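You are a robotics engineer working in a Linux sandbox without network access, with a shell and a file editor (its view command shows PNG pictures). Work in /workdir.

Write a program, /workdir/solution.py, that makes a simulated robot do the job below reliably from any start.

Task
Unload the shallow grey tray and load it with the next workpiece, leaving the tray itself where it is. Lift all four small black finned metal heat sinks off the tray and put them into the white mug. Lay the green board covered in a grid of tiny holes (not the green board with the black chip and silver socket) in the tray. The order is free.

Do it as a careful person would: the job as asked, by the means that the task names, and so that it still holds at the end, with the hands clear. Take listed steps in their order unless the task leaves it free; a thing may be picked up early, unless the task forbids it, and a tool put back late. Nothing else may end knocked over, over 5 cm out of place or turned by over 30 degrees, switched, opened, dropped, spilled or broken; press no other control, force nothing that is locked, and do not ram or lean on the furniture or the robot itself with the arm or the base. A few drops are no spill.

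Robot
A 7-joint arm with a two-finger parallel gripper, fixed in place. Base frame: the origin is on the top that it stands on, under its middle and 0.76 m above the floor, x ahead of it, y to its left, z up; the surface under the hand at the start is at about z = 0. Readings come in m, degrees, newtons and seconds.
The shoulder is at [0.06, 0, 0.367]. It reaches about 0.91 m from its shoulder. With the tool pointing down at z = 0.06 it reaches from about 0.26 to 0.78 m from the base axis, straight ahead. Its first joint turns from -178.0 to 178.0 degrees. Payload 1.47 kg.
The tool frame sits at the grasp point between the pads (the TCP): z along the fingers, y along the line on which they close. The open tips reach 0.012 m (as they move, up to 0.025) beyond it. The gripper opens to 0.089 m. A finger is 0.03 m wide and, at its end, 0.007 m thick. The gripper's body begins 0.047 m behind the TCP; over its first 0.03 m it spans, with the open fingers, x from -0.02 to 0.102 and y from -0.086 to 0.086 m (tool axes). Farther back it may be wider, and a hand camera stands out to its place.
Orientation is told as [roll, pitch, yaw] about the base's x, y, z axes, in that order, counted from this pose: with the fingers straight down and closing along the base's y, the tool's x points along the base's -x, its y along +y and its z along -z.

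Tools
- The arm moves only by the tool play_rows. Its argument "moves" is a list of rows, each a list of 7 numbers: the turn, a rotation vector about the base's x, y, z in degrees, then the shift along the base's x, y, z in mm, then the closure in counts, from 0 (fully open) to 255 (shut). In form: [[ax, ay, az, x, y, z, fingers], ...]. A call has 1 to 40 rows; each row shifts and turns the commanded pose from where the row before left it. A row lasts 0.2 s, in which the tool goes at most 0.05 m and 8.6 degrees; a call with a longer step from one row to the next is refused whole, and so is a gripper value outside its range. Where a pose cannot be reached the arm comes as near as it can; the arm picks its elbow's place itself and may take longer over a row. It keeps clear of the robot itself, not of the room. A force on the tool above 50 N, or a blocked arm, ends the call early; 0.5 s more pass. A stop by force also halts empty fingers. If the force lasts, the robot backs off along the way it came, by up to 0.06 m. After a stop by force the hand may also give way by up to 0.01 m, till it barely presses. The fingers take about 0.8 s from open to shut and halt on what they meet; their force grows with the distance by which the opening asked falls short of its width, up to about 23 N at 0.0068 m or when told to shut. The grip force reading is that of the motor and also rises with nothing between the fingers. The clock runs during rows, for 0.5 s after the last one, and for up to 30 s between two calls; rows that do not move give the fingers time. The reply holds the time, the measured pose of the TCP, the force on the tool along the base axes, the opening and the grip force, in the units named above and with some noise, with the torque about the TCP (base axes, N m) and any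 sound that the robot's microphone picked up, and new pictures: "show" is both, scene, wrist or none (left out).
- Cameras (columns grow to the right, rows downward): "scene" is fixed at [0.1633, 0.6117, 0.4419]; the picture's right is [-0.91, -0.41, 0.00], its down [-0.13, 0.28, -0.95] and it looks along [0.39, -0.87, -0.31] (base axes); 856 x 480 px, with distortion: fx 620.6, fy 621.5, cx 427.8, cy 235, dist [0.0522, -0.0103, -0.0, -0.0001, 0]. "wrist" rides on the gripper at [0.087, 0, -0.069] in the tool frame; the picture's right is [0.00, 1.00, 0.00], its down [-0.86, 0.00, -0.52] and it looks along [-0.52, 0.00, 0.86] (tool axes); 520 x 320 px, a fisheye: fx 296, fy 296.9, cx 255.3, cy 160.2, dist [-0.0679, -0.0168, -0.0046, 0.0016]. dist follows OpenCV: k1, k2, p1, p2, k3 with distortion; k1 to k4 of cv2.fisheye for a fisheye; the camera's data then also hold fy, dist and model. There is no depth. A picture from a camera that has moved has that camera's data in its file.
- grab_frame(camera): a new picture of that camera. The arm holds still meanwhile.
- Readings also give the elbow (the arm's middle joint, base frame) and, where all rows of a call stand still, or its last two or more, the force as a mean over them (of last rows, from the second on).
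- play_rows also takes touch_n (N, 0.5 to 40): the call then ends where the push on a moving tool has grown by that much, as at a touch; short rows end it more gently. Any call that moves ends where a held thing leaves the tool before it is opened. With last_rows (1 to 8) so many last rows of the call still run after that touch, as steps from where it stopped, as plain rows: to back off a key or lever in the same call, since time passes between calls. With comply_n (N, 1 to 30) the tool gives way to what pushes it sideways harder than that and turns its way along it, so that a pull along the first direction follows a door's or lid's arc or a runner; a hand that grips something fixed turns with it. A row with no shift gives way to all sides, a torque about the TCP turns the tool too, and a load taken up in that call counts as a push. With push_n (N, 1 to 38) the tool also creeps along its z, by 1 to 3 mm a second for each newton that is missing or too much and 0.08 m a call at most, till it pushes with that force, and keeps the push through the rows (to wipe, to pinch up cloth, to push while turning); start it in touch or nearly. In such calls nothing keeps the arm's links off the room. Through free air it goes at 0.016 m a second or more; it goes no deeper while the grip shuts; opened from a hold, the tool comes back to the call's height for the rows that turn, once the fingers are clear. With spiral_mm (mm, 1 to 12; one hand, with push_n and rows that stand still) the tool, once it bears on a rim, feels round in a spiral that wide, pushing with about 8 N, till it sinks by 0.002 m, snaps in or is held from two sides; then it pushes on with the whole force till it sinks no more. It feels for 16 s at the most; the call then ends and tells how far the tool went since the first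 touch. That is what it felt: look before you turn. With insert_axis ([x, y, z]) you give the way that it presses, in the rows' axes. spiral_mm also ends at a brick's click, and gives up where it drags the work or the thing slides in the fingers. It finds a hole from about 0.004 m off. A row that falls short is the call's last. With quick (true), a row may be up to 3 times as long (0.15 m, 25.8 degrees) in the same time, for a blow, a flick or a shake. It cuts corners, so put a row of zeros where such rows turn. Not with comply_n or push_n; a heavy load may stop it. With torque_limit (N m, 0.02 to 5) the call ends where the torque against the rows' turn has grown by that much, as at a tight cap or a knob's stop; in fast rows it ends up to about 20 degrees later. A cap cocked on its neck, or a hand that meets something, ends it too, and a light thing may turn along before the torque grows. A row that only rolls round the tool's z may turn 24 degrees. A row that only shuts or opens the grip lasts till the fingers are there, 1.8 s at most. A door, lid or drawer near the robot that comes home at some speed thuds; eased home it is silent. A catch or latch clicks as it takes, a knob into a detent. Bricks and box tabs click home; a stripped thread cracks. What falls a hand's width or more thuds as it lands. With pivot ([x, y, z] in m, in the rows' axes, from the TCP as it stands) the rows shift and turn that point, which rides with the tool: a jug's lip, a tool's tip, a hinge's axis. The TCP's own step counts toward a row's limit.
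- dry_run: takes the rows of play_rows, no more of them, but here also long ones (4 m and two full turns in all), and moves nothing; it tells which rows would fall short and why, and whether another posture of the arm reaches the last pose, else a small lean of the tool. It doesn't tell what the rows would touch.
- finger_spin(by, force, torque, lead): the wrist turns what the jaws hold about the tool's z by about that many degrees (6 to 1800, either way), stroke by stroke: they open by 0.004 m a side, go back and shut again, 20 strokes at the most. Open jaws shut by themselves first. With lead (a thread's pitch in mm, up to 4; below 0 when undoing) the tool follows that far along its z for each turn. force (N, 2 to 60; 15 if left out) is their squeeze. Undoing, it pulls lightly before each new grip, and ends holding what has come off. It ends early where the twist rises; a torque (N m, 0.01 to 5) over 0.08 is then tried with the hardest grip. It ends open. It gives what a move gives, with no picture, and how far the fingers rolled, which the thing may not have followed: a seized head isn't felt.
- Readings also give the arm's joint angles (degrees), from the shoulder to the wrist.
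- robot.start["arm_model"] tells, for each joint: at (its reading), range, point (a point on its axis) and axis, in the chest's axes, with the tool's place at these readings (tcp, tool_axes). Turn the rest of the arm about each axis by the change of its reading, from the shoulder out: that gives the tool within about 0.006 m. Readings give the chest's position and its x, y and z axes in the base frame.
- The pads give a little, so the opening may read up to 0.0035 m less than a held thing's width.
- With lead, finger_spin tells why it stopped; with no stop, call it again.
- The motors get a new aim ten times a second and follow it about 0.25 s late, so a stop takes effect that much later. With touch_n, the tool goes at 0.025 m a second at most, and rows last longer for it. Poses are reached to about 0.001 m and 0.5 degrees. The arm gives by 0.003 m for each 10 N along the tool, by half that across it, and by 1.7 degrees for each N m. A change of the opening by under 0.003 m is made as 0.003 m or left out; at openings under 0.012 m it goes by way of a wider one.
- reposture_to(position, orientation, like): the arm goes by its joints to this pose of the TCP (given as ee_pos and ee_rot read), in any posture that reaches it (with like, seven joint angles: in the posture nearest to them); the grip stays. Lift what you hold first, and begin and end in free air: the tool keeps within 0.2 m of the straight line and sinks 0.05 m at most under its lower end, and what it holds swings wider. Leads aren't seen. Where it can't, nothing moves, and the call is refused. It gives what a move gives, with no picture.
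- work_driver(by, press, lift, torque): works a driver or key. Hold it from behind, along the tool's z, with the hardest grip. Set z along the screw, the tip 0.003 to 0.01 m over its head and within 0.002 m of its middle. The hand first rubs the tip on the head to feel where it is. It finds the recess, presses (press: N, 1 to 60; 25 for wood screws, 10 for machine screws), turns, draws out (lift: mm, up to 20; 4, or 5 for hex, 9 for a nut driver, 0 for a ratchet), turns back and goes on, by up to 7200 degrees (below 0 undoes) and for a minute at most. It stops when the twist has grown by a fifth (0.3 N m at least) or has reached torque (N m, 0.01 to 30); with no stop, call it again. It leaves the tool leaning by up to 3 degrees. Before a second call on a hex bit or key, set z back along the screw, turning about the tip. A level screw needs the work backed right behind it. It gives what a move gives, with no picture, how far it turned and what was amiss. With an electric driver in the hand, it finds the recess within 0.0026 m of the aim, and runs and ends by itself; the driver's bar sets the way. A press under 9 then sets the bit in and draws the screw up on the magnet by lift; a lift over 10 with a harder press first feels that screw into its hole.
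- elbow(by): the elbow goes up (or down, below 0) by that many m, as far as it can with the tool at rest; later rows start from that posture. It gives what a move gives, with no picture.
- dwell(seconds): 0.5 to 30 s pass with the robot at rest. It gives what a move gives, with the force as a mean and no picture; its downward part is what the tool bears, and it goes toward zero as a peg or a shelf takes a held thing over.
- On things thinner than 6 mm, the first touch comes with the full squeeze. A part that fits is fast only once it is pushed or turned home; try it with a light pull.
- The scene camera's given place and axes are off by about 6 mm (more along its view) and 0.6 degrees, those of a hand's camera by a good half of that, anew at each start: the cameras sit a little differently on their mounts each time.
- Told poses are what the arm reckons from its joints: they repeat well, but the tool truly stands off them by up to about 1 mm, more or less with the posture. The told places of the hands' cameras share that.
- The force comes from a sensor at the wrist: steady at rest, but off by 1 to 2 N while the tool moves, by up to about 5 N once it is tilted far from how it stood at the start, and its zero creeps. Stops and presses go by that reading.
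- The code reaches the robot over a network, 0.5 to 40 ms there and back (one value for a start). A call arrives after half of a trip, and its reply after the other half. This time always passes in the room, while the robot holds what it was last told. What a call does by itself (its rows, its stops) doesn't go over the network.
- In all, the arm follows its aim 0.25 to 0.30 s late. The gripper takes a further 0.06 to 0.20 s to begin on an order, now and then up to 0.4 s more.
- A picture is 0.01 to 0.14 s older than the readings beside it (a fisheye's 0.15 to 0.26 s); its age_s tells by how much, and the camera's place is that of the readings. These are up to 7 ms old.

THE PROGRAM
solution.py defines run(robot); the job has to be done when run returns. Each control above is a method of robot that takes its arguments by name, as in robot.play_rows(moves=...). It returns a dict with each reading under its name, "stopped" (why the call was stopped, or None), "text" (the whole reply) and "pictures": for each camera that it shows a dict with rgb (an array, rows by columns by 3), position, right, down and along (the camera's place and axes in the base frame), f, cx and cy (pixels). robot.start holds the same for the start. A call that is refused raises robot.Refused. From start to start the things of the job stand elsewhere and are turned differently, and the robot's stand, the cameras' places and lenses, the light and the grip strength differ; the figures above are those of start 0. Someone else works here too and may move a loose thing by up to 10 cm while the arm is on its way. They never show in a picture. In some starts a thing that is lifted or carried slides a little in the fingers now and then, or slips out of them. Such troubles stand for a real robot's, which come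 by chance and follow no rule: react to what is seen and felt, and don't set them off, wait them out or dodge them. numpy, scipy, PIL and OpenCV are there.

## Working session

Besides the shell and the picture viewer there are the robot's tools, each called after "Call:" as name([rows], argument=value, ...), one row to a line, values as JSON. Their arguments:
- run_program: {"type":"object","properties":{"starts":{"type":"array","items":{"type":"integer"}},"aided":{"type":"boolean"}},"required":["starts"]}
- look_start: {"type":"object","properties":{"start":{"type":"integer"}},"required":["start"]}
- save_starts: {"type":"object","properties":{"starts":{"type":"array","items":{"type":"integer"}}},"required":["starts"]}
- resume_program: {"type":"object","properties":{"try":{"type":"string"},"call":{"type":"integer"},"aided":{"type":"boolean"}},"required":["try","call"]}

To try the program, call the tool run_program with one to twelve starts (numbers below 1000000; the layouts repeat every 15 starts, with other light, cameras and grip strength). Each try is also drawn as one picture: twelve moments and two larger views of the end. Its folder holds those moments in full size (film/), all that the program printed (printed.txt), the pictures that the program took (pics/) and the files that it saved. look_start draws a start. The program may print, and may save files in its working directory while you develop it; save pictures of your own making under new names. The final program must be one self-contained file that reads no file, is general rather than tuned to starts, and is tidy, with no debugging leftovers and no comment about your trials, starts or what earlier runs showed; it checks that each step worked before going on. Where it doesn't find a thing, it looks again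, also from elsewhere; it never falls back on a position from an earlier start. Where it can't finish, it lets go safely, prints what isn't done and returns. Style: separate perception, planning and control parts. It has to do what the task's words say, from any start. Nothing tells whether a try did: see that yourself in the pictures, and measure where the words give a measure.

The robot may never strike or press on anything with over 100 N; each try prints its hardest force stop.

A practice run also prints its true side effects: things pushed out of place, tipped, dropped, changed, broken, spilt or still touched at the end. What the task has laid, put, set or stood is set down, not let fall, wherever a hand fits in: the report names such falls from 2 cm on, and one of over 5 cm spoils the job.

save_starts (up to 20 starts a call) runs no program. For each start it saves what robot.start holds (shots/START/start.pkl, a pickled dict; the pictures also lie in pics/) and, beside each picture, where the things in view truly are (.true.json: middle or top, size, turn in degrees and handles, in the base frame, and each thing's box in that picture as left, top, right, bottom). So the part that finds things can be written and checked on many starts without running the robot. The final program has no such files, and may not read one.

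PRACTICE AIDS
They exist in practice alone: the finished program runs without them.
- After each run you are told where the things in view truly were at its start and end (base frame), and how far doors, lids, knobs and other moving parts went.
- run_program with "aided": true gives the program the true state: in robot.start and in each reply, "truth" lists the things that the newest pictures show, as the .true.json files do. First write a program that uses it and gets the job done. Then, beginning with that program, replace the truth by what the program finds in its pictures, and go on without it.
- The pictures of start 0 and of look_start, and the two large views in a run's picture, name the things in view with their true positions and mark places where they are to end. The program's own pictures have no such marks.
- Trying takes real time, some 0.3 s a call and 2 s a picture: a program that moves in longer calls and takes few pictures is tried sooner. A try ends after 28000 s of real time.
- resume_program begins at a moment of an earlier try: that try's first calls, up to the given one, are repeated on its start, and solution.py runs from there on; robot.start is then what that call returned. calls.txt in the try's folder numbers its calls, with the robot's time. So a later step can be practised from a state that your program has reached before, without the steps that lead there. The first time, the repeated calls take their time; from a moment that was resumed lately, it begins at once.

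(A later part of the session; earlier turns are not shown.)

```bash
cd /workdir && ls && cat dev/build.sh && wc -l src/*.py && cat src/00_head.py src/10_geometry.py src/20_picture.py
```

```text
dev
pics
runs
shots
solution.py
src
start0
#!/bin/bash
cd /workdir; cat src/*.py > solution.py; [ "$1" = dev ] && cat dev/tail.py >> solution.py; python -c "import ast;ast.parse(open('solution.py').read())"; wc -l solution.py
   16 src/00_head.py
  109 src/10_geometry.py
  191 src/20_picture.py
  206 src/22_finders.py
   88 src/24_board.py
   64 src/30_kin.py
  112 src/32_plan.py
  151 src/40_control.py
  308 src/50_job.py
 1245 total
"""Move the four heat sinks from the grey tray into the mug, then lay the perforated board in it.

Lengths are in metres and angles in degrees, in the robot's base frame unless said otherwise.
"""
from contextlib import suppress
from dataclasses import dataclass, replace
from itertools import product

import cv2
import numpy as np
from scipy.optimize import least_squares
from scipy.spatial.transform import Rotation

FULL_OPENING = 0.089


# ---------------------------------------------------------------------------
# Geometry
# ---------------------------------------------------------------------------

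UP = np.array([0.0, 0.0, 1.0])
TOOL_DOWN = np.diag([-1.0, 1.0, -1.0])


def wrap(angle, period=360.0):
    return (angle + period / 2) % period - period / 2


def unit(v):
    return np.asarray(v, float) / np.linalg.norm(v)


def heading(angle):
    return np.array([np.cos(np.radians(angle)), np.sin(np.radians(angle)), 0.0])


def bearing(v):
    return float(np.degrees(np.arctan2(v[1], v[0])))


def at_height(point, z):
    return np.array([point[0], point[1], z], float)


def flat_distance(a, b):
    return float(np.hypot(a[0] - b[0], a[1] - b[1]))


def turn(vector):
    """Rotation matrix of a rotation vector given in degrees."""
    return Rotation.from_rotvec(np.radians(vector)).as_matrix()


def turn_vector(matrix):
    return np.degrees(Rotation.from_matrix(matrix).as_rotvec())


def hand_rotation(camera_side, lean=(0.0, 0.0, 0.0)):
    """Fingers down with the camera at a bearing, then leant by a rotation vector."""
    return turn(lean) @ turn(UP * (camera_side + 180.0)) @ TOOL_DOWN


def lean_towards(angle, amount):
    """The lean that points the fingers towards a bearing."""
    return amount * heading(angle - 90.0)


def side_and_lean(rotation):
    """Inverse of hand_rotation."""
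    axis = np.cross(-UP, rotation[:, 2])
    size = np.linalg.norm(axis)
    lean = axis / max(size, 1e-9) * np.degrees(np.arctan2(size, -rotation[2, 2]))
    return bearing(turn(-lean) @ rotation[:, 0]), lean


def box_corners(xs, ys, zs):
    return np.array([[x, y, z] for x in xs for y in ys for z in zs])


def circle(radius, z):
    return np.array([radius * heading(angle) + z * UP for angle in range(0, 360, 6)])


def rounded_ring(length, width, radius, z):
    """Points round a level rectangle with rounded corners, anticlockwise."""
    return np.array([[sx * (length / 2 - radius), sy * (width / 2 - radius), z]
                     + radius * heading(90 * k + step)
                     for k, (sx, sy) in enumerate([(1, 1), (-1, 1), (-1, -1), (1, -1)])
                     for step in np.linspace(0, 90, 9)])


@dataclass(frozen=True)
class Pose:
    position: np.ndarray
    rotation: np.ndarray

    @staticmethod
    def level(position, yaw=0.0):
        return Pose(np.asarray(position, float), turn(UP * yaw))

    @property
    def yaw(self):
        return bearing(self.rotation[:, 0])

    def to_world(self, points):
        return self.position + np.asarray(points) @ self.rotation.T

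    def to_local(self, points):
        return (np.asarray(points) - self.position) @ self.rotation

    def moved(self, change):
        """Shifted by three numbers (m) and turned about its origin by three more (degrees)."""
        return Pose(self.position + change[:3], turn(change[3:]) @ self.rotation)

    def turned_about(self, pivot, vector):
        return Pose(pivot + turn(vector) @ (self.position - pivot), turn(vector) @ self.rotation)

    def shifted(self, offset):
        return Pose(self.position + offset, self.rotation)

    def backed(self, distance):
        """Drawn back along its own z."""
        return self.shifted(-distance * self.rotation[:, 2])


# ---------------------------------------------------------------------------
# Perception: pictures
# ---------------------------------------------------------------------------

def finger_reach(opening):
    """How far the fingertips stand out beyond the TCP."""
    return 0.025 - 0.013 * (opening / FULL_OPENING) ** 3


def finger_boxes(opening):
    """Corners of boxes round the fingers and their links, in the tool frame."""
    half, tip = opening / 2, finger_reach(opening)
    parts = [((-0.017, 0.017), (-0.002, 0.009), (-0.045, 0.002)),
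             ((-0.015, 0.015), (0.000, 0.016), (-0.050, -0.008)),
             ((-0.018, 0.018), (0.000, 0.024), (-0.075, -0.038)),
             ((-0.012, 0.012), (0.010, 0.055), (-0.075, -0.050))]
    return [box_corners(xs, sign * (half + np.array(ys)), tip + np.array(zs))
            for xs, ys, zs in parts for sign in (1, -1)]


def told_camera(data):
    axes = np.array([data[k] for k in ("right", "down", "along")], float).T
    return Pose(np.array(data["position"], float), Rotation.from_matrix(axes).as_matrix())


class Picture:
    """A picture with its camera, as images of grey, log brightness and greenness."""

    def __init__(self, data, camera):
        self.camera = camera
        self.focal = np.array([data["f"], data.get("fy", data["f"])])
        self.middle = np.array([data["cx"], data["cy"]])
        self.dist = np.array(data.get("dist", np.zeros(5)), float)
        self.fisheye = data.get("model") == "fisheye"
        rgb = cv2.GaussianBlur(np.asarray(data["rgb"], np.float32), (0, 0), 0.7)
        self.rgb = rgb / float(np.percentile(rgb.mean(axis=2), 98))
        self.grey = self.rgb.mean(axis=2)
        self.light = np.log(self.grey + 0.03)
        logs = np.log(self.rgb + 0.06)
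        self.green = logs[..., 1] - (logs[..., 0] + logs[..., 2]) / 2
        self.usable = np.ones(self.grey.shape, np.float32)
        if self.fisheye:
            v, u = np.indices(self.grey.shape)
            self.usable[np.hypot(u - self.middle[0], v - self.middle[1]) > 0.92 * self.focal[0]] = 0

    def hide(self, corners):
        """Leave out what a convex thing covers."""
        pixels = np.round(self.project(corners)).astype(np.int32)
        cv2.fillConvexPoly(self.usable, cv2.convexHull(pixels), 0.0)

    def project(self, points):
        local = self.camera.to_local(points)
        xy, depth, k = local[..., :2], local[..., 2], self.dist
        radius = np.maximum(np.hypot(xy[..., 0], xy[..., 1]), 1e-9)
        if self.fisheye:
            angle = np.minimum(np.arctan2(radius, depth), 1.25)
            a = angle ** 2
            bent = angle * (1 + a * (k[0] + a * (k[1] + a * (k[2] + a * k[3]))))
        else:
            slope = np.minimum(radius / np.maximum(depth, 1e-6), 1.5)
            a = slope ** 2
            bent = slope * (1 + a * (k[0] + a * (k[1] + a * k[4])))
        return xy * (bent / radius)[..., None] * self.focal + self.middle

    def read(self, image, pixels):
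        """Values of one of this picture's images at pixels; zero outside of it."""
        grid = np.asarray(pixels, np.float32)
        rows = grid.reshape(-1, grid.shape[-2], 2)
        values = cv2.remap(image, rows, None, cv2.INTER_LINEAR)
        return values.reshape(grid.shape[:-1] + image.shape[2:])

    def typical(self, image, points):
        """The median of one of this picture's images over the points that it shows."""
        pixels = self.project(points)
        values = self.read(image, pixels)[self.shows(pixels)]
        return float(np.median(values)) if len(values) else np.nan

    def shows(self, pixels):
        return self.read(self.usable, pixels) > 0.99

    def pixel_size(self, point):
        return float(np.linalg.norm(point - self.camera.position) / self.focal[0])


def plan_grid(half_width, step):
    """Points of a level square round the origin; columns run along x and rows along y."""
    offsets = np.arange(-round(half_width / step), round(half_width / step) + 1) * step
    x, y = np.meshgrid(offsets, offsets)
    return np.stack([x, y, np.zeros_like(x)], axis=-1)


# ---------------------------------------------------------------------------
# Perception: fitting shapes to the edges in pictures
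# ---------------------------------------------------------------------------

def spread_along(lines, count):
    """Evenly spread points on a list of (from, to) lines, with the lines' directions."""
    lines = np.asarray(lines, float)
    spans = lines[:, 1] - lines[:, 0]
    lengths = np.linalg.norm(spans, axis=1)
    ends = np.cumsum(lengths)
    marks = (np.arange(count) + 0.5) / count * ends[-1]
    index = np.searchsorted(ends, marks)
    directions = spans[index] / lengths[index, None]
    return lines[index, 1] - (ends[index] - marks)[:, None] * directions, directions


def closed(ring):
    return np.stack([ring, np.roll(ring, -1, axis=0)], axis=1)


def silhouette(corners, eye):
    """The corners of a convex thing that bound it, anticlockwise as the eye sees them."""
    rays = corners - eye
    along = unit(rays.mean(axis=0))
    right = unit(np.cross(along, [0.6, 0.64, 0.48]))
    flat = rays @ np.array([right, np.cross(right, along)]).T / (rays @ along)[:, None]
    return corners[cv2.convexHull(flat.astype(np.float32), returnPoints=False)[:, 0]]


def find_edges(picture, points, directions, reach):
    """Near each point of a line, the best edge within reach (pixels) that is brighter on
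    the line's right: its pixel, its normal and its contrast."""
    pixels = picture.project(points)
    along = picture.project(points + 0.001 * directions) - pixels
    normals = along[:, ::-1] * [-1, 1] / np.maximum(np.linalg.norm(along, axis=1), 1e-9)[:, None]
    offsets = np.arange(-reach - 1.5, reach + 1.6, 0.5)
    line = pixels[:, None] + offsets[:, None] * normals[:, None]
    grey, shown = picture.read(picture.grey, line), picture.shows(line)
    rise = (grey[:, 4:] - grey[:, :-4]) * (shown[:, 4:] & shown[:, :-4])
    level = (grey[:, 4:] + grey[:, :-4]) / 2 + 0.05
    liking = np.exp(-0.5 * (offsets[3:-3] / reach) ** 2)
    rows = np.arange(len(points))
    best = (rise[:, 1:-1] / np.sqrt(level[:, 1:-1]) * liking).argmax(axis=1) + 1
    before, peak, after = (rise[rows, best + k] for k in (-1, 0, 1))
    fraction = np.clip((after - before) / np.maximum(4 * peak - 2 * (before + after), 1e-6), -1, 1)
    found = pixels + (offsets[best + 2] + 0.5 * fraction)[:, None] * normals
    return found, normals, np.where(picture.shows(pixels), peak / level[rows, best], np.nan)


@dataclass(frozen=True)
class Fit:
    """A pose, how well the pictures agree with it (0 to 1) and the share that they show."""
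    pose: Pose
    quality: float
    visible: float


def ranked(fits, least_quality, least_visible):
    """The poses of the good fits, best first, one for each place."""
    poses = []
    for fit in sorted(fits, key=lambda fit: -fit.quality):
        if (fit.quality >= least_quality and fit.visible >= least_visible
                and all(flat_distance(fit.pose.position, p.position) > 0.015 for p in poses)):
            poses.append(fit.pose)
    return poses


def fit_edges(pictures, outline, first, spread, reaches):
    """Move a shape till its outline lies on edges. outline(eye) gives points and directions in
    the shape's frame; spread tells how unsure the first pose is (see Pose.moved)."""
    steps = np.diag(np.asarray(spread, float))[np.nonzero(spread)]
    change = np.zeros(len(steps))
    for reach in reaches:
        pose, marks = first.moved(change @ steps), []
        for picture in pictures:
            points, directions = outline(pose.to_local(picture.camera.position))
            marks.append((picture, points, *find_edges(
                picture, pose.to_world(points), directions @ pose.rotation.T, reach)))

        def gaps(x):
            moved = first.moved(x @ steps)
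            return np.concatenate([np.sum((p.project(moved.to_world(points)) - found) * normals, 1)
                                   for p, points, found, normals, _ in marks])

        contrast = np.concatenate([mark[4] for mark in marks])
        trust = np.clip(np.nan_to_num(contrast) / 0.2, 0, 1)
        gap = gaps(change)
        slopes = np.array([gaps(change + 0.01 * e) - gap for e in np.eye(len(steps))]).T / 0.01
        offset = gap - slopes @ change
        for scale in reach * np.array([1.0, 0.5, 0.25, 0.25, 0.25]):
            weighted = slopes.T * trust ** 2 / (1 + (gap / scale) ** 2)
            change = -np.linalg.solve(weighted @ slopes + np.eye(len(steps)), weighted @ offset)
            change = np.clip(change, -3, 3)
            gap = offset + slopes @ change
    visible = ~np.isnan(contrast)
    tolerance = 0.7 + 0.0005 / min(p.pixel_size(first.position) for p in pictures)
    agreeing = np.sum((np.abs(gap) < tolerance) & (trust > 0.4))
    return Fit(first.moved(change @ steps), agreeing / max(visible.sum(), 1), visible.mean())
```

```bash
cd /workdir && cat src/22_finders.py src/24_board.py
```

```text
# ---------------------------------------------------------------------------
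# Perception: the hand camera's mount
# ---------------------------------------------------------------------------

def pad_outline():
    """The edges of the open fingers' pads that the hand camera sees against the room."""
    inner, outer, tip = FULL_OPENING / 2, FULL_OPENING / 2 + 0.0076, 0.0098
    lines = np.array([[[-0.0145, inner, tip - 0.028], [-0.0145, inner, tip - 0.005]],
                      [[-0.0105, inner, tip], [0.0105, inner, tip]],
                      [[0.015, inner + 0.003, tip], [0.015, outer - 0.001, tip]],
                      [[0.015, outer, tip - 0.002], [0.015, outer, tip - 0.013]]])
    return spread_along(np.r_[lines[:, ::-1], lines * [1, -1, 1]], 120)


def camera_shift(frames):
    """How far the hand camera sits off its told place, in its own axes, judged by where the
    open fingers appear. frames are (picture data, hand pose) with different backgrounds."""
    cameras = [(told_camera(data), hand) for data, hand in frames]
    mount = Pose(np.mean([hand.to_local(c.position) for c, hand in cameras], axis=0),
                 Rotation.from_matrix([hand.rotation.T @ c.rotation for c, hand in cameras])
                 .mean().as_matrix())
    brightest = np.max([data["rgb"] for data, _ in frames], axis=0)
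    picture = Picture({**frames[0][0], "rgb": brightest}, mount)
    fit = fit_edges([picture], lambda eye: pad_outline(), Pose.level([0, 0, 0]),
                    [0.01, 0.01, 0.01, 0, 0, 0], (32, 24, 16, 8, 4, 2))
    return -fit.pose.position @ mount.rotation if fit.quality > 0.55 else None


# ---------------------------------------------------------------------------
# Perception: searching a picture as if seen from above
# ---------------------------------------------------------------------------

class PlanView:
    """A level square of the room as a picture shows it."""

    def __init__(self, picture, centre, half_width, step):
        self.picture, self.step = picture, step
        self.points = centre + plan_grid(half_width, step)
        self.pixels = picture.project(self.points)
        self.shown = picture.shows(self.pixels)

    def image(self, source):
        values = self.picture.read(source, self.pixels)
        return np.where(self.shown, values, np.median(source)).astype(np.float32)

    def stencil(self, half_width, yaw):
        """The x and y of a kernel's cells in the frame of a thing turned by yaw."""
        cells = plan_grid(half_width, self.step) @ turn(UP * yaw)
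        return cells[..., 0], cells[..., 1]

    def best(self, scores, yaws, count, spacing):
        """Poses at the highest peaks of the score maps, one map for each yaw."""
        scores = np.asarray(scores, np.float32)
        top = np.where(self.shown, scores.max(axis=0), -np.inf).astype(np.float32)
        size = 2 * round(spacing / self.step) + 1
        peaks = np.argwhere((top >= cv2.dilate(top, np.ones((size, size)))) & (top > 0))
        peaks = sorted(map(tuple, peaks), key=lambda cell: -top[cell])[:count]
        return [Pose.level(self.points[r, c], yaws[scores[:, r, c].argmax()]) for r, c in peaks]


def mean_under(image, mask):
    return cv2.filter2D(image, -1, (mask / mask.sum()).astype(np.float32))


def convex_outline(corners, count):
    return lambda eye: spread_along(closed(silhouette(corners, eye)), count)


def if_dark(fit, picture, inside, outside, margin):
    """The fit, marked down unless the points inside are darker than those outside and not green."""
    darker = picture.typical(picture.light, outside) - picture.typical(picture.light, inside)
    greener = picture.typical(picture.green, inside) - np.median(picture.green)
    factor = np.clip(darker / margin, 0, 1) * np.clip((0.16 - greener) / 0.08, 0, 1)
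    return replace(fit, quality=fit.quality * np.nan_to_num(factor))


# ---------------------------------------------------------------------------
# Perception: the tray (its origin is the middle of its underside, x is along its length)
# ---------------------------------------------------------------------------

TRAY_HALF = np.array([0.075, 0.040])
TRAY_INNER_HALF = np.array([0.068, 0.034])
TRAY_RIM, TRAY_FLOOR = 0.012, 0.0035
TRAY_OUTLINE = convex_outline(np.r_[rounded_ring(0.148, 0.078, 0.007, TRAY_RIM),
                                    rounded_ring(0.144, 0.074, 0.007, 0.0)], 100)


def tray_guesses(picture, centre, radius):
    """Dark oblongs of the tray's size with something brighter on every side."""
    view = PlanView(picture, at_height(centre, TRAY_RIM / 2), radius, 0.004)
    light, yaws, scores = view.image(picture.light), np.arange(0, 180, 7.5), []
    for yaw in yaws:
        x, y = view.stencil(0.1, yaw)
        sides = [(sign * a - half, np.abs(b) < 0.8 * other) for sign in (1, -1)
                 for a, b, (half, other) in ((x, y, TRAY_HALF), (y, x, TRAY_HALF[::-1]))]
        scores.append(np.min([mean_under(light, beside & (np.abs(out - 0.014) < 0.007))
                              - mean_under(light, beside & (np.abs(out + 0.008) < 0.007))
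                              for out, beside in sides], axis=0))
    return [Pose.level(at_height(p.position, 0.0), p.yaw + offset)
            for p in view.best(scores, yaws, 4, 0.04) for offset in (0, -25, 25)]


def tray_ring(margin, z):
    """Points round the tray, a margin outside of its edge."""
    return spread_along(closed(rounded_ring(*2 * (TRAY_HALF + margin), 0.007, z)), 120)[0]


def find_trays(picture, centre, radius):
    spread = [0.015, 0.015, 0.0 if picture.fisheye else 0.004, 0, 0, 10]
    fits = [fit_edges([picture], TRAY_OUTLINE, guess, spread, (12, 8, 5, 3, 2))
            for guess in tray_guesses(picture, centre, radius)]
    inside, outside = tray_ring(-0.011, TRAY_RIM / 2), tray_ring(0.012, TRAY_RIM / 2)
    return ranked([if_dark(f, picture, f.pose.to_world(inside), f.pose.to_world(outside), 0.25)
                   for f in fits], 0.55, 0.6)


def within_tray(tray, points, margin):
    return bool(np.all(np.abs(tray.to_local(points)[..., :2]) < TRAY_INNER_HALF + margin))


# ---------------------------------------------------------------------------
# Perception: the mug (its origin is the middle of its foot)
# ---------------------------------------------------------------------------

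MUG_RADIUS, MUG_BORE, MUG_HEIGHT = 0.039, 0.0355, 0.095


def mug_outline(eye):
    """The bright body's silhouette, and the rim's near side against the shaded inside."""
    body = silhouette(np.r_[circle(MUG_RADIUS, MUG_HEIGHT), circle(0.038, 0.005)], eye)
    bore = closed(circle(MUG_BORE, MUG_HEIGHT))
    return spread_along(np.r_[closed(body[::-1]), bore[bore[:, 0, :2] @ unit(eye[:2]) > 0.012]], 140)


def mug_guesses(picture, centre, radius):
    """Places where an upright cylinder of the mug's size would be evenly white and brighter
    than what shows beside and above it."""
    view = PlanView(picture, at_height(centre, 0.0), radius, 0.005)
    away = (view.points - picture.camera.position) * [1, 1, 0]
    away /= np.maximum(np.linalg.norm(away, axis=-1, keepdims=True), 1e-6)
    across = np.cross(UP, away)

    def light(back, aside, heights=(0.02, 0.05, 0.08)):
        foot = view.points + back * away + aside * across
        return np.array([picture.read(picture.light, picture.project(foot + z * UP))
                         for z in heights])

    wall = np.concatenate([light(-0.037, 0.012 * k) for k in (-1, 0, 1)])
    steps = [np.mean(light(-0.022, 0.032 * s) - light(0.0, 0.048 * s), axis=0) for s in (1, -1)]
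    steps.append(wall.mean(axis=0) - light(0.048, 0.0, (MUG_HEIGHT + 0.008,))[0])
    score = np.mean(np.minimum(steps, 0.8), axis=0) + np.min(steps, axis=0) / 2 - wall.std(axis=0)
    view.shown = picture.shows(picture.project(view.points - MUG_RADIUS * away + 0.07 * UP))
    return view.best([score], [0.0], 10, 0.02)


def mug_fit(picture, guess):
    spread = [0.015, 0.015, 0.0 if picture.fisheye else 0.004, 0, 0, 0]
    return fit_edges([picture], mug_outline, guess, spread, (12, 6, 3, 2))


def find_mugs(picture, centre, radius):
    guesses = [Pose.level(at_height(centre, 0.0))] + mug_guesses(picture, centre, radius)
    return ranked([mug_fit(picture, guess) for guess in guesses], 0.55, 0.5)


# ---------------------------------------------------------------------------
# Perception: the heat sinks (the origin is in the middle; they may rest on any face)
# ---------------------------------------------------------------------------

SINK_HALF = np.array([0.0115, 0.0125, 0.008])
SINK_CORNERS = box_corners(*np.outer(SINK_HALF, [-1, 1]))
SINK_OUTLINE = convex_outline(0.96 * SINK_CORNERS, 48)
SINK_RESTS = [np.eye(3), turn([90, 0, 0]), turn([0, 90, 0])]


def sink_half_height(rotation):
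    return float(np.abs(rotation[2]) @ SINK_HALF)


def sink_guesses(picture, centre, radius):
    """Small spots that are darker than what lies round them."""
    view = PlanView(picture, centre, radius, 0.002)
    light = view.image(picture.light)
    x, y = view.stencil(0.03, 0.0)
    distance, angle = np.hypot(x, y), np.degrees(np.arctan2(y, x))
    around = [mean_under(light, (np.abs(distance - 0.022) < 0.005) & (np.abs(wrap(angle - a)) < 23))
              for a in range(0, 360, 45)]
    score = np.mean(np.sort(around, axis=0)[1:5], axis=0) - mean_under(light, distance < 0.011)
    return view.best([score - 0.15], [0.0], 8, 0.012)


def sink_fit(pictures, centre, height_spread):
    """The best fit near a place, over the faces that it may rest on and its turns."""
    spread = [0.004, 0.004, height_spread, 0, 0, 12]
    fits = [fit_edges(pictures, SINK_OUTLINE, Pose(centre, turn(UP * yaw) @ rest), spread, (6, 4, 3, 2))
            for rest in SINK_RESTS for yaw in range(0, 180, 30)]
    fit = max(fits, key=lambda f: f.quality * f.visible - 3 * sink_half_height(f.pose.rotation))
    middle = fit.pose.position
    return if_dark(fit, pictures[0], middle + circle(0.005, 0.0), middle + circle(0.026, 0.0), 0.4)


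def find_sinks(picture, centre, radius, least_quality):
    fits = [sink_fit([picture], g.position, 0.0) for g in sink_guesses(picture, centre, radius)]
    return ranked(fits, least_quality, 0.9)


# ---------------------------------------------------------------------------
# Perception: the perforated board (origin in the middle of its top face, pin headers along y)
# ---------------------------------------------------------------------------

BOARD_HALF = np.array([0.0265, 0.0315])
BOARD_CORNERS = box_corners(*np.outer(BOARD_HALF, [-1, 1]), [0.0])
BOARD_TOP = 0.0048
HEADER_X, HEADER_HEIGHT = 0.025, 0.0085


def board_look(x, y, eye):
    """Brightness and greenness of the board, and where each of the two is known. The grid of
    tinned holes is too fine to resolve and shows as an even, paler field."""
    header = np.zeros(x.shape, bool)
    for foot in (-HEADER_X, HEADER_X):
        top = foot + (foot - eye[0]) * HEADER_HEIGHT / (eye[2] - HEADER_HEIGHT)
        header |= (x > min(foot, top) - 0.0015) & (x < max(foot, top) + 0.0015)
    x, y = np.abs(x), np.abs(y)
    parts = [header & (y < 0.026), (x < 0.0205) & (y < 0.0225),
             (x < 0.019) & (np.abs(y - 0.0265) < 0.0012), (x < BOARD_HALF[0]) & (y < BOARD_HALF[1])]
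    light = np.select(parts, [-0.5, 0.0, -0.3, -0.8], -0.3)
    green = np.select(parts, [0.0, 0.17, 0.27, 0.42], 0.0)
    return [(light, (x < BOARD_HALF[0] - 0.002) & (y < BOARD_HALF[1] - 0.001)),
            (green, (x < BOARD_HALF[0] + 0.003) & (y < BOARD_HALF[1] + 0.003))]


def board_guesses(picture, centre, radius):
    view = PlanView(picture, centre, radius, 0.002)
    images = [cv2.GaussianBlur(view.image(i), (0, 0), 0.7) for i in (picture.light, picture.green)]
    yaws, scores = np.arange(0, 180, 10), []
    for yaw in yaws:
        likeness = 0.0
        for image, (look, known) in zip(images, board_look(*view.stencil(0.046, yaw), UP)):
            look = cv2.GaussianBlur(look, (0, 0), 0.9)
            kernel = known * (look - look[known].mean()) / look[known].std() / known.sum()
            variance = mean_under(image ** 2, known) - mean_under(image, known) ** 2
            likeness += cv2.filter2D(image, -1, kernel) / np.sqrt(np.abs(variance) + 1e-3)
        scores.append(likeness)
    return [Pose.level(p.position, p.yaw + offset)
            for p in view.best(scores, yaws, 5, 0.02) for offset in (0, 90)]


def board_fit(pictures, guess, spread):
    """Move the board till the pictures match its look best."""
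    cells = plan_grid(0.038, 0.001)
    x, y = cells[..., 0], cells[..., 1]
    steps = np.diag(np.asarray(spread, float))[np.nonzero(spread)]
    pose, visible = guess, 0.0
    for blur in (2.5, 1.3):
        layers, shares = [], []
        for picture in pictures:
            shown = picture.shows(picture.project(pose.to_world(cells)))
            shown = cv2.erode(shown.astype(np.uint8), np.ones((5, 5))) > 0
            shares.append(shown.mean())
            looks = board_look(x, y, pose.to_local(picture.camera.position))
            for image, (look, known) in zip((picture.light, picture.green), looks):
                used = known & shown
                if used.sum() < 500:
                    return Fit(guess, 0.0, 0.0)
                shading = np.linalg.qr(np.c_[np.ones(used.sum()), x[used], y[used]])[0]

                def pattern(values, used=used, shading=shading):
                    values = cv2.GaussianBlur(values, (0, 0), blur)[used]
                    values = values - shading @ (shading.T @ values)
                    return values / (np.linalg.norm(values) + 1e-6)

                layers.append((picture, image, pattern, pattern(look)))

        def misfit(change):
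            points = guess.moved(change @ steps).to_world(cells)
            return np.concatenate([pattern(p.read(image, p.project(points))) - wanted
                                   for p, image, pattern, wanted in layers] + [0.03 * change])

        def slopes(change):
            return np.array([misfit(change + e) - misfit(change - e)
                             for e in 0.03 * np.eye(len(steps))]).T / 0.06

        change = least_squares(misfit, np.zeros(len(steps)) if pose is guess else change, slopes,
                               max_nfev=10, ftol=1e-3).x
        pose, visible = guess.moved(change @ steps), min(shares)
    return Fit(pose, 1 - np.sum(misfit(change)[:-len(steps)] ** 2) / (2 * len(layers)), visible)


def find_boards(picture, centre, radius):
    return ranked([board_fit([picture], guess, [0.006, 0.006, 0.005, 0, 0, 10])
                   for guess in board_guesses(picture, centre, radius)], 0.7, 0.7)
```

```bash
cd /workdir && cat src/30_kin.py src/32_plan.py src/40_control.py
```

```text
# ---------------------------------------------------------------------------
# Planning: the arm's reach and posture
# ---------------------------------------------------------------------------

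class Kinematics:
    """The arm's joints, from the model that the robot tells."""

    def __init__(self, start):
        model = start["arm_model"]
        origin, axes = np.array(start["chest position"]), np.array(start["chest axes"])
        self.zero = np.array(model["at"])
        self.limits = np.array(model["range"], float)
        self.points = origin + np.array(model["point"]) @ axes
        self.axes = np.array([unit(a) for a in np.array(model["axis"]) @ axes])
        self.tcp = origin + np.array(model["tcp"]) @ axes
        self.tool = Rotation.from_matrix((np.array(model["tool_axes"]) @ axes).T).as_matrix()
        self.shoulder, elbow, wrist = self.points[[1, 3, 4]]
        self.span = np.linalg.norm(elbow - self.shoulder) + np.linalg.norm(wrist - elbow)
        self.hand_length = self.axes[6] @ (self.tcp - wrist)
        self.hand_offset = np.linalg.norm(np.cross(self.axes[6], self.tcp - wrist))

    def forward(self, joints):
        """The hand's pose and the elbow's place."""
        steps = turn(self.axes * (np.asarray(joints) - self.zero)[:, None])
        rotation, shift, points = np.eye(3), np.zeros(3), []
        for point, step in zip(self.points, steps):
            points.append(rotation @ point + shift)
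            shift = shift + rotation @ (point - step @ point)
            rotation = rotation @ step
        return Pose(rotation @ self.tcp + shift, rotation @ self.tool), points[3]

    def posture(self, pose, aside, distance):
        """Joints for a pose with the elbow a distance aside from the shoulder."""
        outward = bearing(pose.position - self.shoulder)
        sign = np.sign(aside @ heading(outward + 90))
        roll = wrap(outward - side_and_lean(pose.rotation)[0] - 35 * sign)
        first = np.array([outward + 50 * sign, 35, -55 * sign, 120, 40 * sign, 50, roll])

        def misfit(joints):
            hand, elbow = self.forward(joints)
            return np.r_[hand.position - pose.position,
                         0.004 * turn_vector(hand.rotation @ pose.rotation.T),
                         0.1 * ((elbow - self.shoulder) @ aside - distance)]

        low, high = self.limits.T
        return least_squares(misfit, np.clip(first, low + 1, high - 1), bounds=(low, high)).x

    def slack(self, pose):
        """By how much the arm could stretch farther at a pose, in metres."""
        along = pose.rotation[:, 2]
        to_hand = pose.position - self.hand_length * along - self.shoulder
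        across = np.linalg.norm(np.cross(to_hand, along)) - self.hand_offset
        return self.span - np.hypot(to_hand @ along, across)

    def within_reach(self, pose, pivot, outward=None, margin=0.01):
        """The pose, leant outward about a pivot as little as reaching it takes; else None."""
        outward = bearing(pivot - self.shoulder) if outward is None else outward
        for amount in range(0, 46):
            leant = pose.turned_about(pivot, lean_towards(outward, amount))
            if self.slack(leant) > margin:
                return leant
        return None


# ---------------------------------------------------------------------------
# Planning: views and grasps
# ---------------------------------------------------------------------------

class Bench:
    """The directions at the workplace: ahead from the shoulder to the tray, and front, across
    that towards the open room, where the scene camera stands."""

    def __init__(self, shoulder, tray, scene_camera):
        self.ahead = bearing(tray - shoulder)
        self.handed = np.sign((scene_camera - shoulder) @ heading(self.ahead + 90))
        self.front = self.ahead + 90 * self.handed

    def awkwardness(self, camera_side):
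        """Least with the hand camera towards the front, where it has room; the wrist's
        range ends a little beyond that."""
        angle = self.handed * wrap(camera_side - self.ahead)
        return abs(angle - 65) / 90 + 10 * (angle > 118 or angle < -135)

    def handiest(self, angle, period):
        return min(np.arange(angle, angle + 359, period), key=self.awkwardness)


def view_pose(mount, target, camera_side, distance, slant):
    """The hand's pose that aims its camera at a target, slant degrees off the vertical."""
    built_in = np.degrees(np.arccos(mount.rotation[2, 2]))
    rotation = hand_rotation(camera_side, lean_towards(camera_side, built_in - slant))
    return Pose(target - rotation @ (mount.position + distance * mount.rotation[:, 2]), rotation)


def clearance(hand, opening, obstacles):
    """The least gap between points and the hand, as it comes down to a pose."""
    local = hand.to_local(obstacles)
    x, y, z = local[:, 0], np.abs(local[:, 1]), local[:, 2]
    half, tip = opening / 2, finger_reach(opening)
    parts = [(-0.015, 0.015, half, half + 0.007, tip),
             (-0.015, 0.015, half, half + 0.0135, tip - 0.010),
             (-0.018, 0.018, 0.0, half + 0.035, tip - 0.046),
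             (-0.040, 0.102, 0.0, half + 0.050, -0.047)]
    return min(np.max([x0 - x, x - x1, y0 - y, y - y1, z - z1], axis=0).min()
               for x0, x1, y0, y1, z1 in parts)


def obstacle_points(tray, mug, sinks):
    rings = [tray.to_world(tray_ring(-margin, TRAY_RIM)) for margin in (0.0, 0.004)]
    rings += [mug.to_world(circle(MUG_RADIUS, z)) for z in np.linspace(0.015, MUG_HEIGHT, 5)]
    block = box_corners(*np.outer(SINK_HALF, np.linspace(-1, 1, 5)))
    return np.concatenate(rings + [sink.to_world(block) for sink in sinks])


@dataclass(frozen=True)
class Grasp:
    pose: Pose
    opening: float
    cost: float


def sink_grasps(sink, obstacles, bench, kinematics):
    """Grasps across the heat sink's upper part, best first, one for each side of the camera."""
    top = sink.position + sink_half_height(sink.rotation) * UP
    grasps = []
    for axis in np.argsort(np.abs(sink.rotation[2]))[:2]:
        for side in bearing(sink.rotation[:, axis]) + np.array([90, 270]):
            options = []
            for gap, depth, lean in product((0.007, 0.004), (0.012, 0.007), (0, -20, 20)):
                opening = 2 * (SINK_HALF[axis] + gap)
                pose = Pose(top + (finger_reach(opening) - depth) * UP, hand_rotation(side))
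                pivot = top - depth / 2 * UP
                pose = kinematics.within_reach(pose.turned_about(pivot, lean_towards(side, lean)), pivot)
                if pose is not None:
                    crowding = max(0.0, 0.003 - clearance(pose, opening, obstacles)) / 0.001
                    cost = crowding + bench.awkwardness(side) + abs(lean) / 20 - 60 * (gap + depth)
                    options.append(Grasp(pose, opening, cost))
            grasps += sorted(options, key=lambda grasp: grasp.cost)[:1]
    return sorted(grasps, key=lambda grasp: grasp.cost)


def board_grasps(board, obstacles, bench, kinematics):
    """Pinches on the board's pin headers, best first."""
    opening, grasps = 0.014, []
    for header, end in product((-1, 1), (-1, 1)):
        top = board.to_world([header * HEADER_X, 0.0, HEADER_HEIGHT])
        along, down = end * board.rotation[:, 1], -board.rotation[:, 2]
        upright = Pose(top, np.array([along, np.cross(down, along), down]).T)
        upright = upright.backed(finger_reach(opening) - 0.0075)
        outward = bearing(top - kinematics.shoulder)
        askew = wrap(board.yaw - outward, 180)
        pose = kinematics.within_reach(upright, top, outward + askew * (abs(askew) < 30), 0.008)
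        if pose is not None:
            crowding = max(0.0, 0.002 - clearance(pose, opening, obstacles)) / 0.001
            cost = crowding + bench.awkwardness(bearing(along)) - 10 * kinematics.slack(upright)
            grasps.append(Grasp(pose, opening, cost))
    return sorted(grasps, key=lambda grasp: grasp.cost)


def pinched_board(board, hand):
    """The board's pose in the tool frame, once the pads have pulled its header square."""
    across = np.array([0.0, np.sign(hand.to_local(board.position)[1]), 0.0])
    along = unit(board.rotation[:, 1] @ hand.rotation * [1, 0, 1])
    up = np.cross(across, along)
    along, up = np.sign(-up[2]) * np.array([along, up])
    header_top = (finger_reach(0.0) - 0.0075) * UP
    return Pose(header_top + HEADER_X * across - HEADER_HEIGHT * up, np.array([across, along, up]).T)


def laying_pose(tray, held, bench):
    """The hand's pose that lays a board, held as given, flat in the middle of the tray."""
    rotations = [turn(UP * (tray.yaw + angle)) @ held.rotation.T for angle in (90, 270)]
    rotation = min(rotations, key=lambda r: bench.awkwardness(side_and_lean(r)[0]))
    return Pose(tray.position + (TRAY_FLOOR + BOARD_TOP) * UP - rotation @ held.position, rotation)


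# ---------------------------------------------------------------------------
# Control
# ---------------------------------------------------------------------------

class Setback(Exception):
    """A step did not work; it may be tried again."""


class Slipped(Setback):
    """What the hand held has left it."""


def hand_pose(readings):
    rotation = Rotation.from_euler("xyz", readings["ee_rot"], degrees=True).as_matrix()
    return Pose(np.array(readings["ee_pos"], float), rotation @ TOOL_DOWN)


class Arm:
    """Moves of the hand and its fingers, each checked against the readings."""

    def __init__(self, robot):
        self.robot, self.readings = robot, robot.start
        self.kinematics = Kinematics(robot.start)
        self.closure = 0
        self.held_width = None

    @property
    def pose(self):
        return hand_pose(self.readings)

    @property
    def opening(self):
        return self.readings["opening"]

    def rows_to(self, goal, step):
        """A straight way to a pose; the hand rolls the way that keeps its wrist in range."""
        here = self.pose
        (side, lean), (goal_side, goal_lean) = map(side_and_lean, (here.rotation, goal.rotation))
        roll = wrap(goal_side - side)
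        sweep = wrap(bearing(goal.position) - bearing(here.position))
        wrist = self.readings["joint angles"][6] + sweep - roll
        if abs(wrist) > 185:
            roll += 360 * np.sign(wrist)
        shift = goal.position - here.position
        count = int(max(np.linalg.norm(shift) / step,
                        (abs(roll) + np.linalg.norm(goal_lean - lean)) / 8)) + 1
        rotations = [hand_rotation(side + roll * t, lean + (goal_lean - lean) * t)
                     for t in np.linspace(0, 1, count + 1)]
        return [[*turn_vector(b @ a.T).tolist(), *(1000 * shift / count).tolist(), self.closure]
                for a, b in zip(rotations, rotations[1:])]

    def play(self, rows, **options):
        """Run rows; tells whether they were stopped."""
        for first in range(0, len(rows), 40):
            self.readings = self.robot.play_rows(moves=rows[first:first + 40], **options)
            self.check_hold()
            if self.readings["stopped"]:
                return True
        return False

    def check_hold(self):
        if self.held_width is None:
            return
        gone = "left the tool" in (self.readings["stopped"] or "")
        if gone or self.opening < 0.5 * self.held_width:
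            self.held_width = None
            raise Slipped("it slipped out of the fingers")

    def move(self, goal, step=0.04):
        """Go to a pose through free air."""
        for tolerance in (0.003, 0.008):
            if self.play(self.rows_to(goal, step)):
                raise Setback(f"the arm was stopped: {self.readings['stopped']}")
            if np.linalg.norm(goal.position - self.pose.position) < tolerance:
                return
        raise Setback("the arm can't reach the place")

    def travel(self, goal, height, step=0.04):
        """Go to a pose, keeping above a height on the way."""
        here = self.pose
        if flat_distance(here.position, goal.position) > 0.03:
            for pose in (here, goal):
                if pose.position[2] < height - 0.01:
                    self.move(Pose(at_height(pose.position, height), pose.rotation), step)
        self.move(goal, step)

    def feel(self, goal, force, step=0.004):
        """Go slowly towards a pose till something is touched; tells how much of the way is left."""
        self.play(self.rows_to(goal, step), touch_n=force)
        return float(np.linalg.norm(goal.position - self.pose.position))

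    def set_opening(self, width):
        self.held_width = None
        closure = int(np.clip(round(255 * (1 - width / 0.0895)), 0, 255)) if width < FULL_OPENING else 0
        if closure != self.closure:
            self.closure = closure
            self.play([[0, 0, 0, 0, 0, 0, closure]])

    def grip(self, least, most):
        """Shut the fingers; tells whether they hold something of such a width."""
        self.set_opening(0.0)
        if least < self.opening < most:
            self.held_width = self.opening
        return self.held_width is not None

    def rest(self):
        self.readings = self.robot.dwell(seconds=0.5)
        self.check_hold()

    def swing_elbow(self, aside):
        """Keep the elbow out to one side, where it is clear of things above the bench."""
        for distance in (0.12, 0.15):
            if (np.array(self.readings["elbow"]) - self.kinematics.shoulder) @ aside > 0.075:
                return
            joints = self.kinematics.posture(self.pose, aside, distance)
            self.readings = self.robot.reposture_to(
                position=self.readings["ee_pos"], orientation=self.readings["ee_rot"],
                like=joints.tolist())


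class Cameras:
    """Takes pictures, with the hand camera's place corrected once it has been measured."""

    def __init__(self, arm):
        self.arm = arm
        hand, camera = arm.pose, told_camera(arm.robot.start["pictures"]["wrist"])
        self.mount = Pose(hand.to_local(camera.position), hand.rotation.T @ camera.rotation)
        self.shift, self.frames = None, []

    def grab(self, name):
        return self.arm.robot.grab_frame(camera=name)["pictures"][name]

    def scene(self):
        data = self.grab("scene")
        return Picture(data, told_camera(data))

    def hand(self, held_corners=None):
        self.arm.rest()
        data, hand = self.grab("wrist"), self.arm.pose
        if self.shift is None and self.arm.opening > FULL_OPENING - 0.001:
            self.frames.append((data, hand))
            self.shift = camera_shift(self.frames) if len(self.frames) >= 3 else None
        camera = told_camera(data)
        if self.shift is not None:
            camera = camera.shifted(camera.rotation @ self.shift)
        picture = Picture(data, camera)
        for corners in finger_boxes(self.arm.opening) + ([] if held_corners is None else [held_corners]):
            picture.hide(hand.to_world(corners))
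        return picture
```

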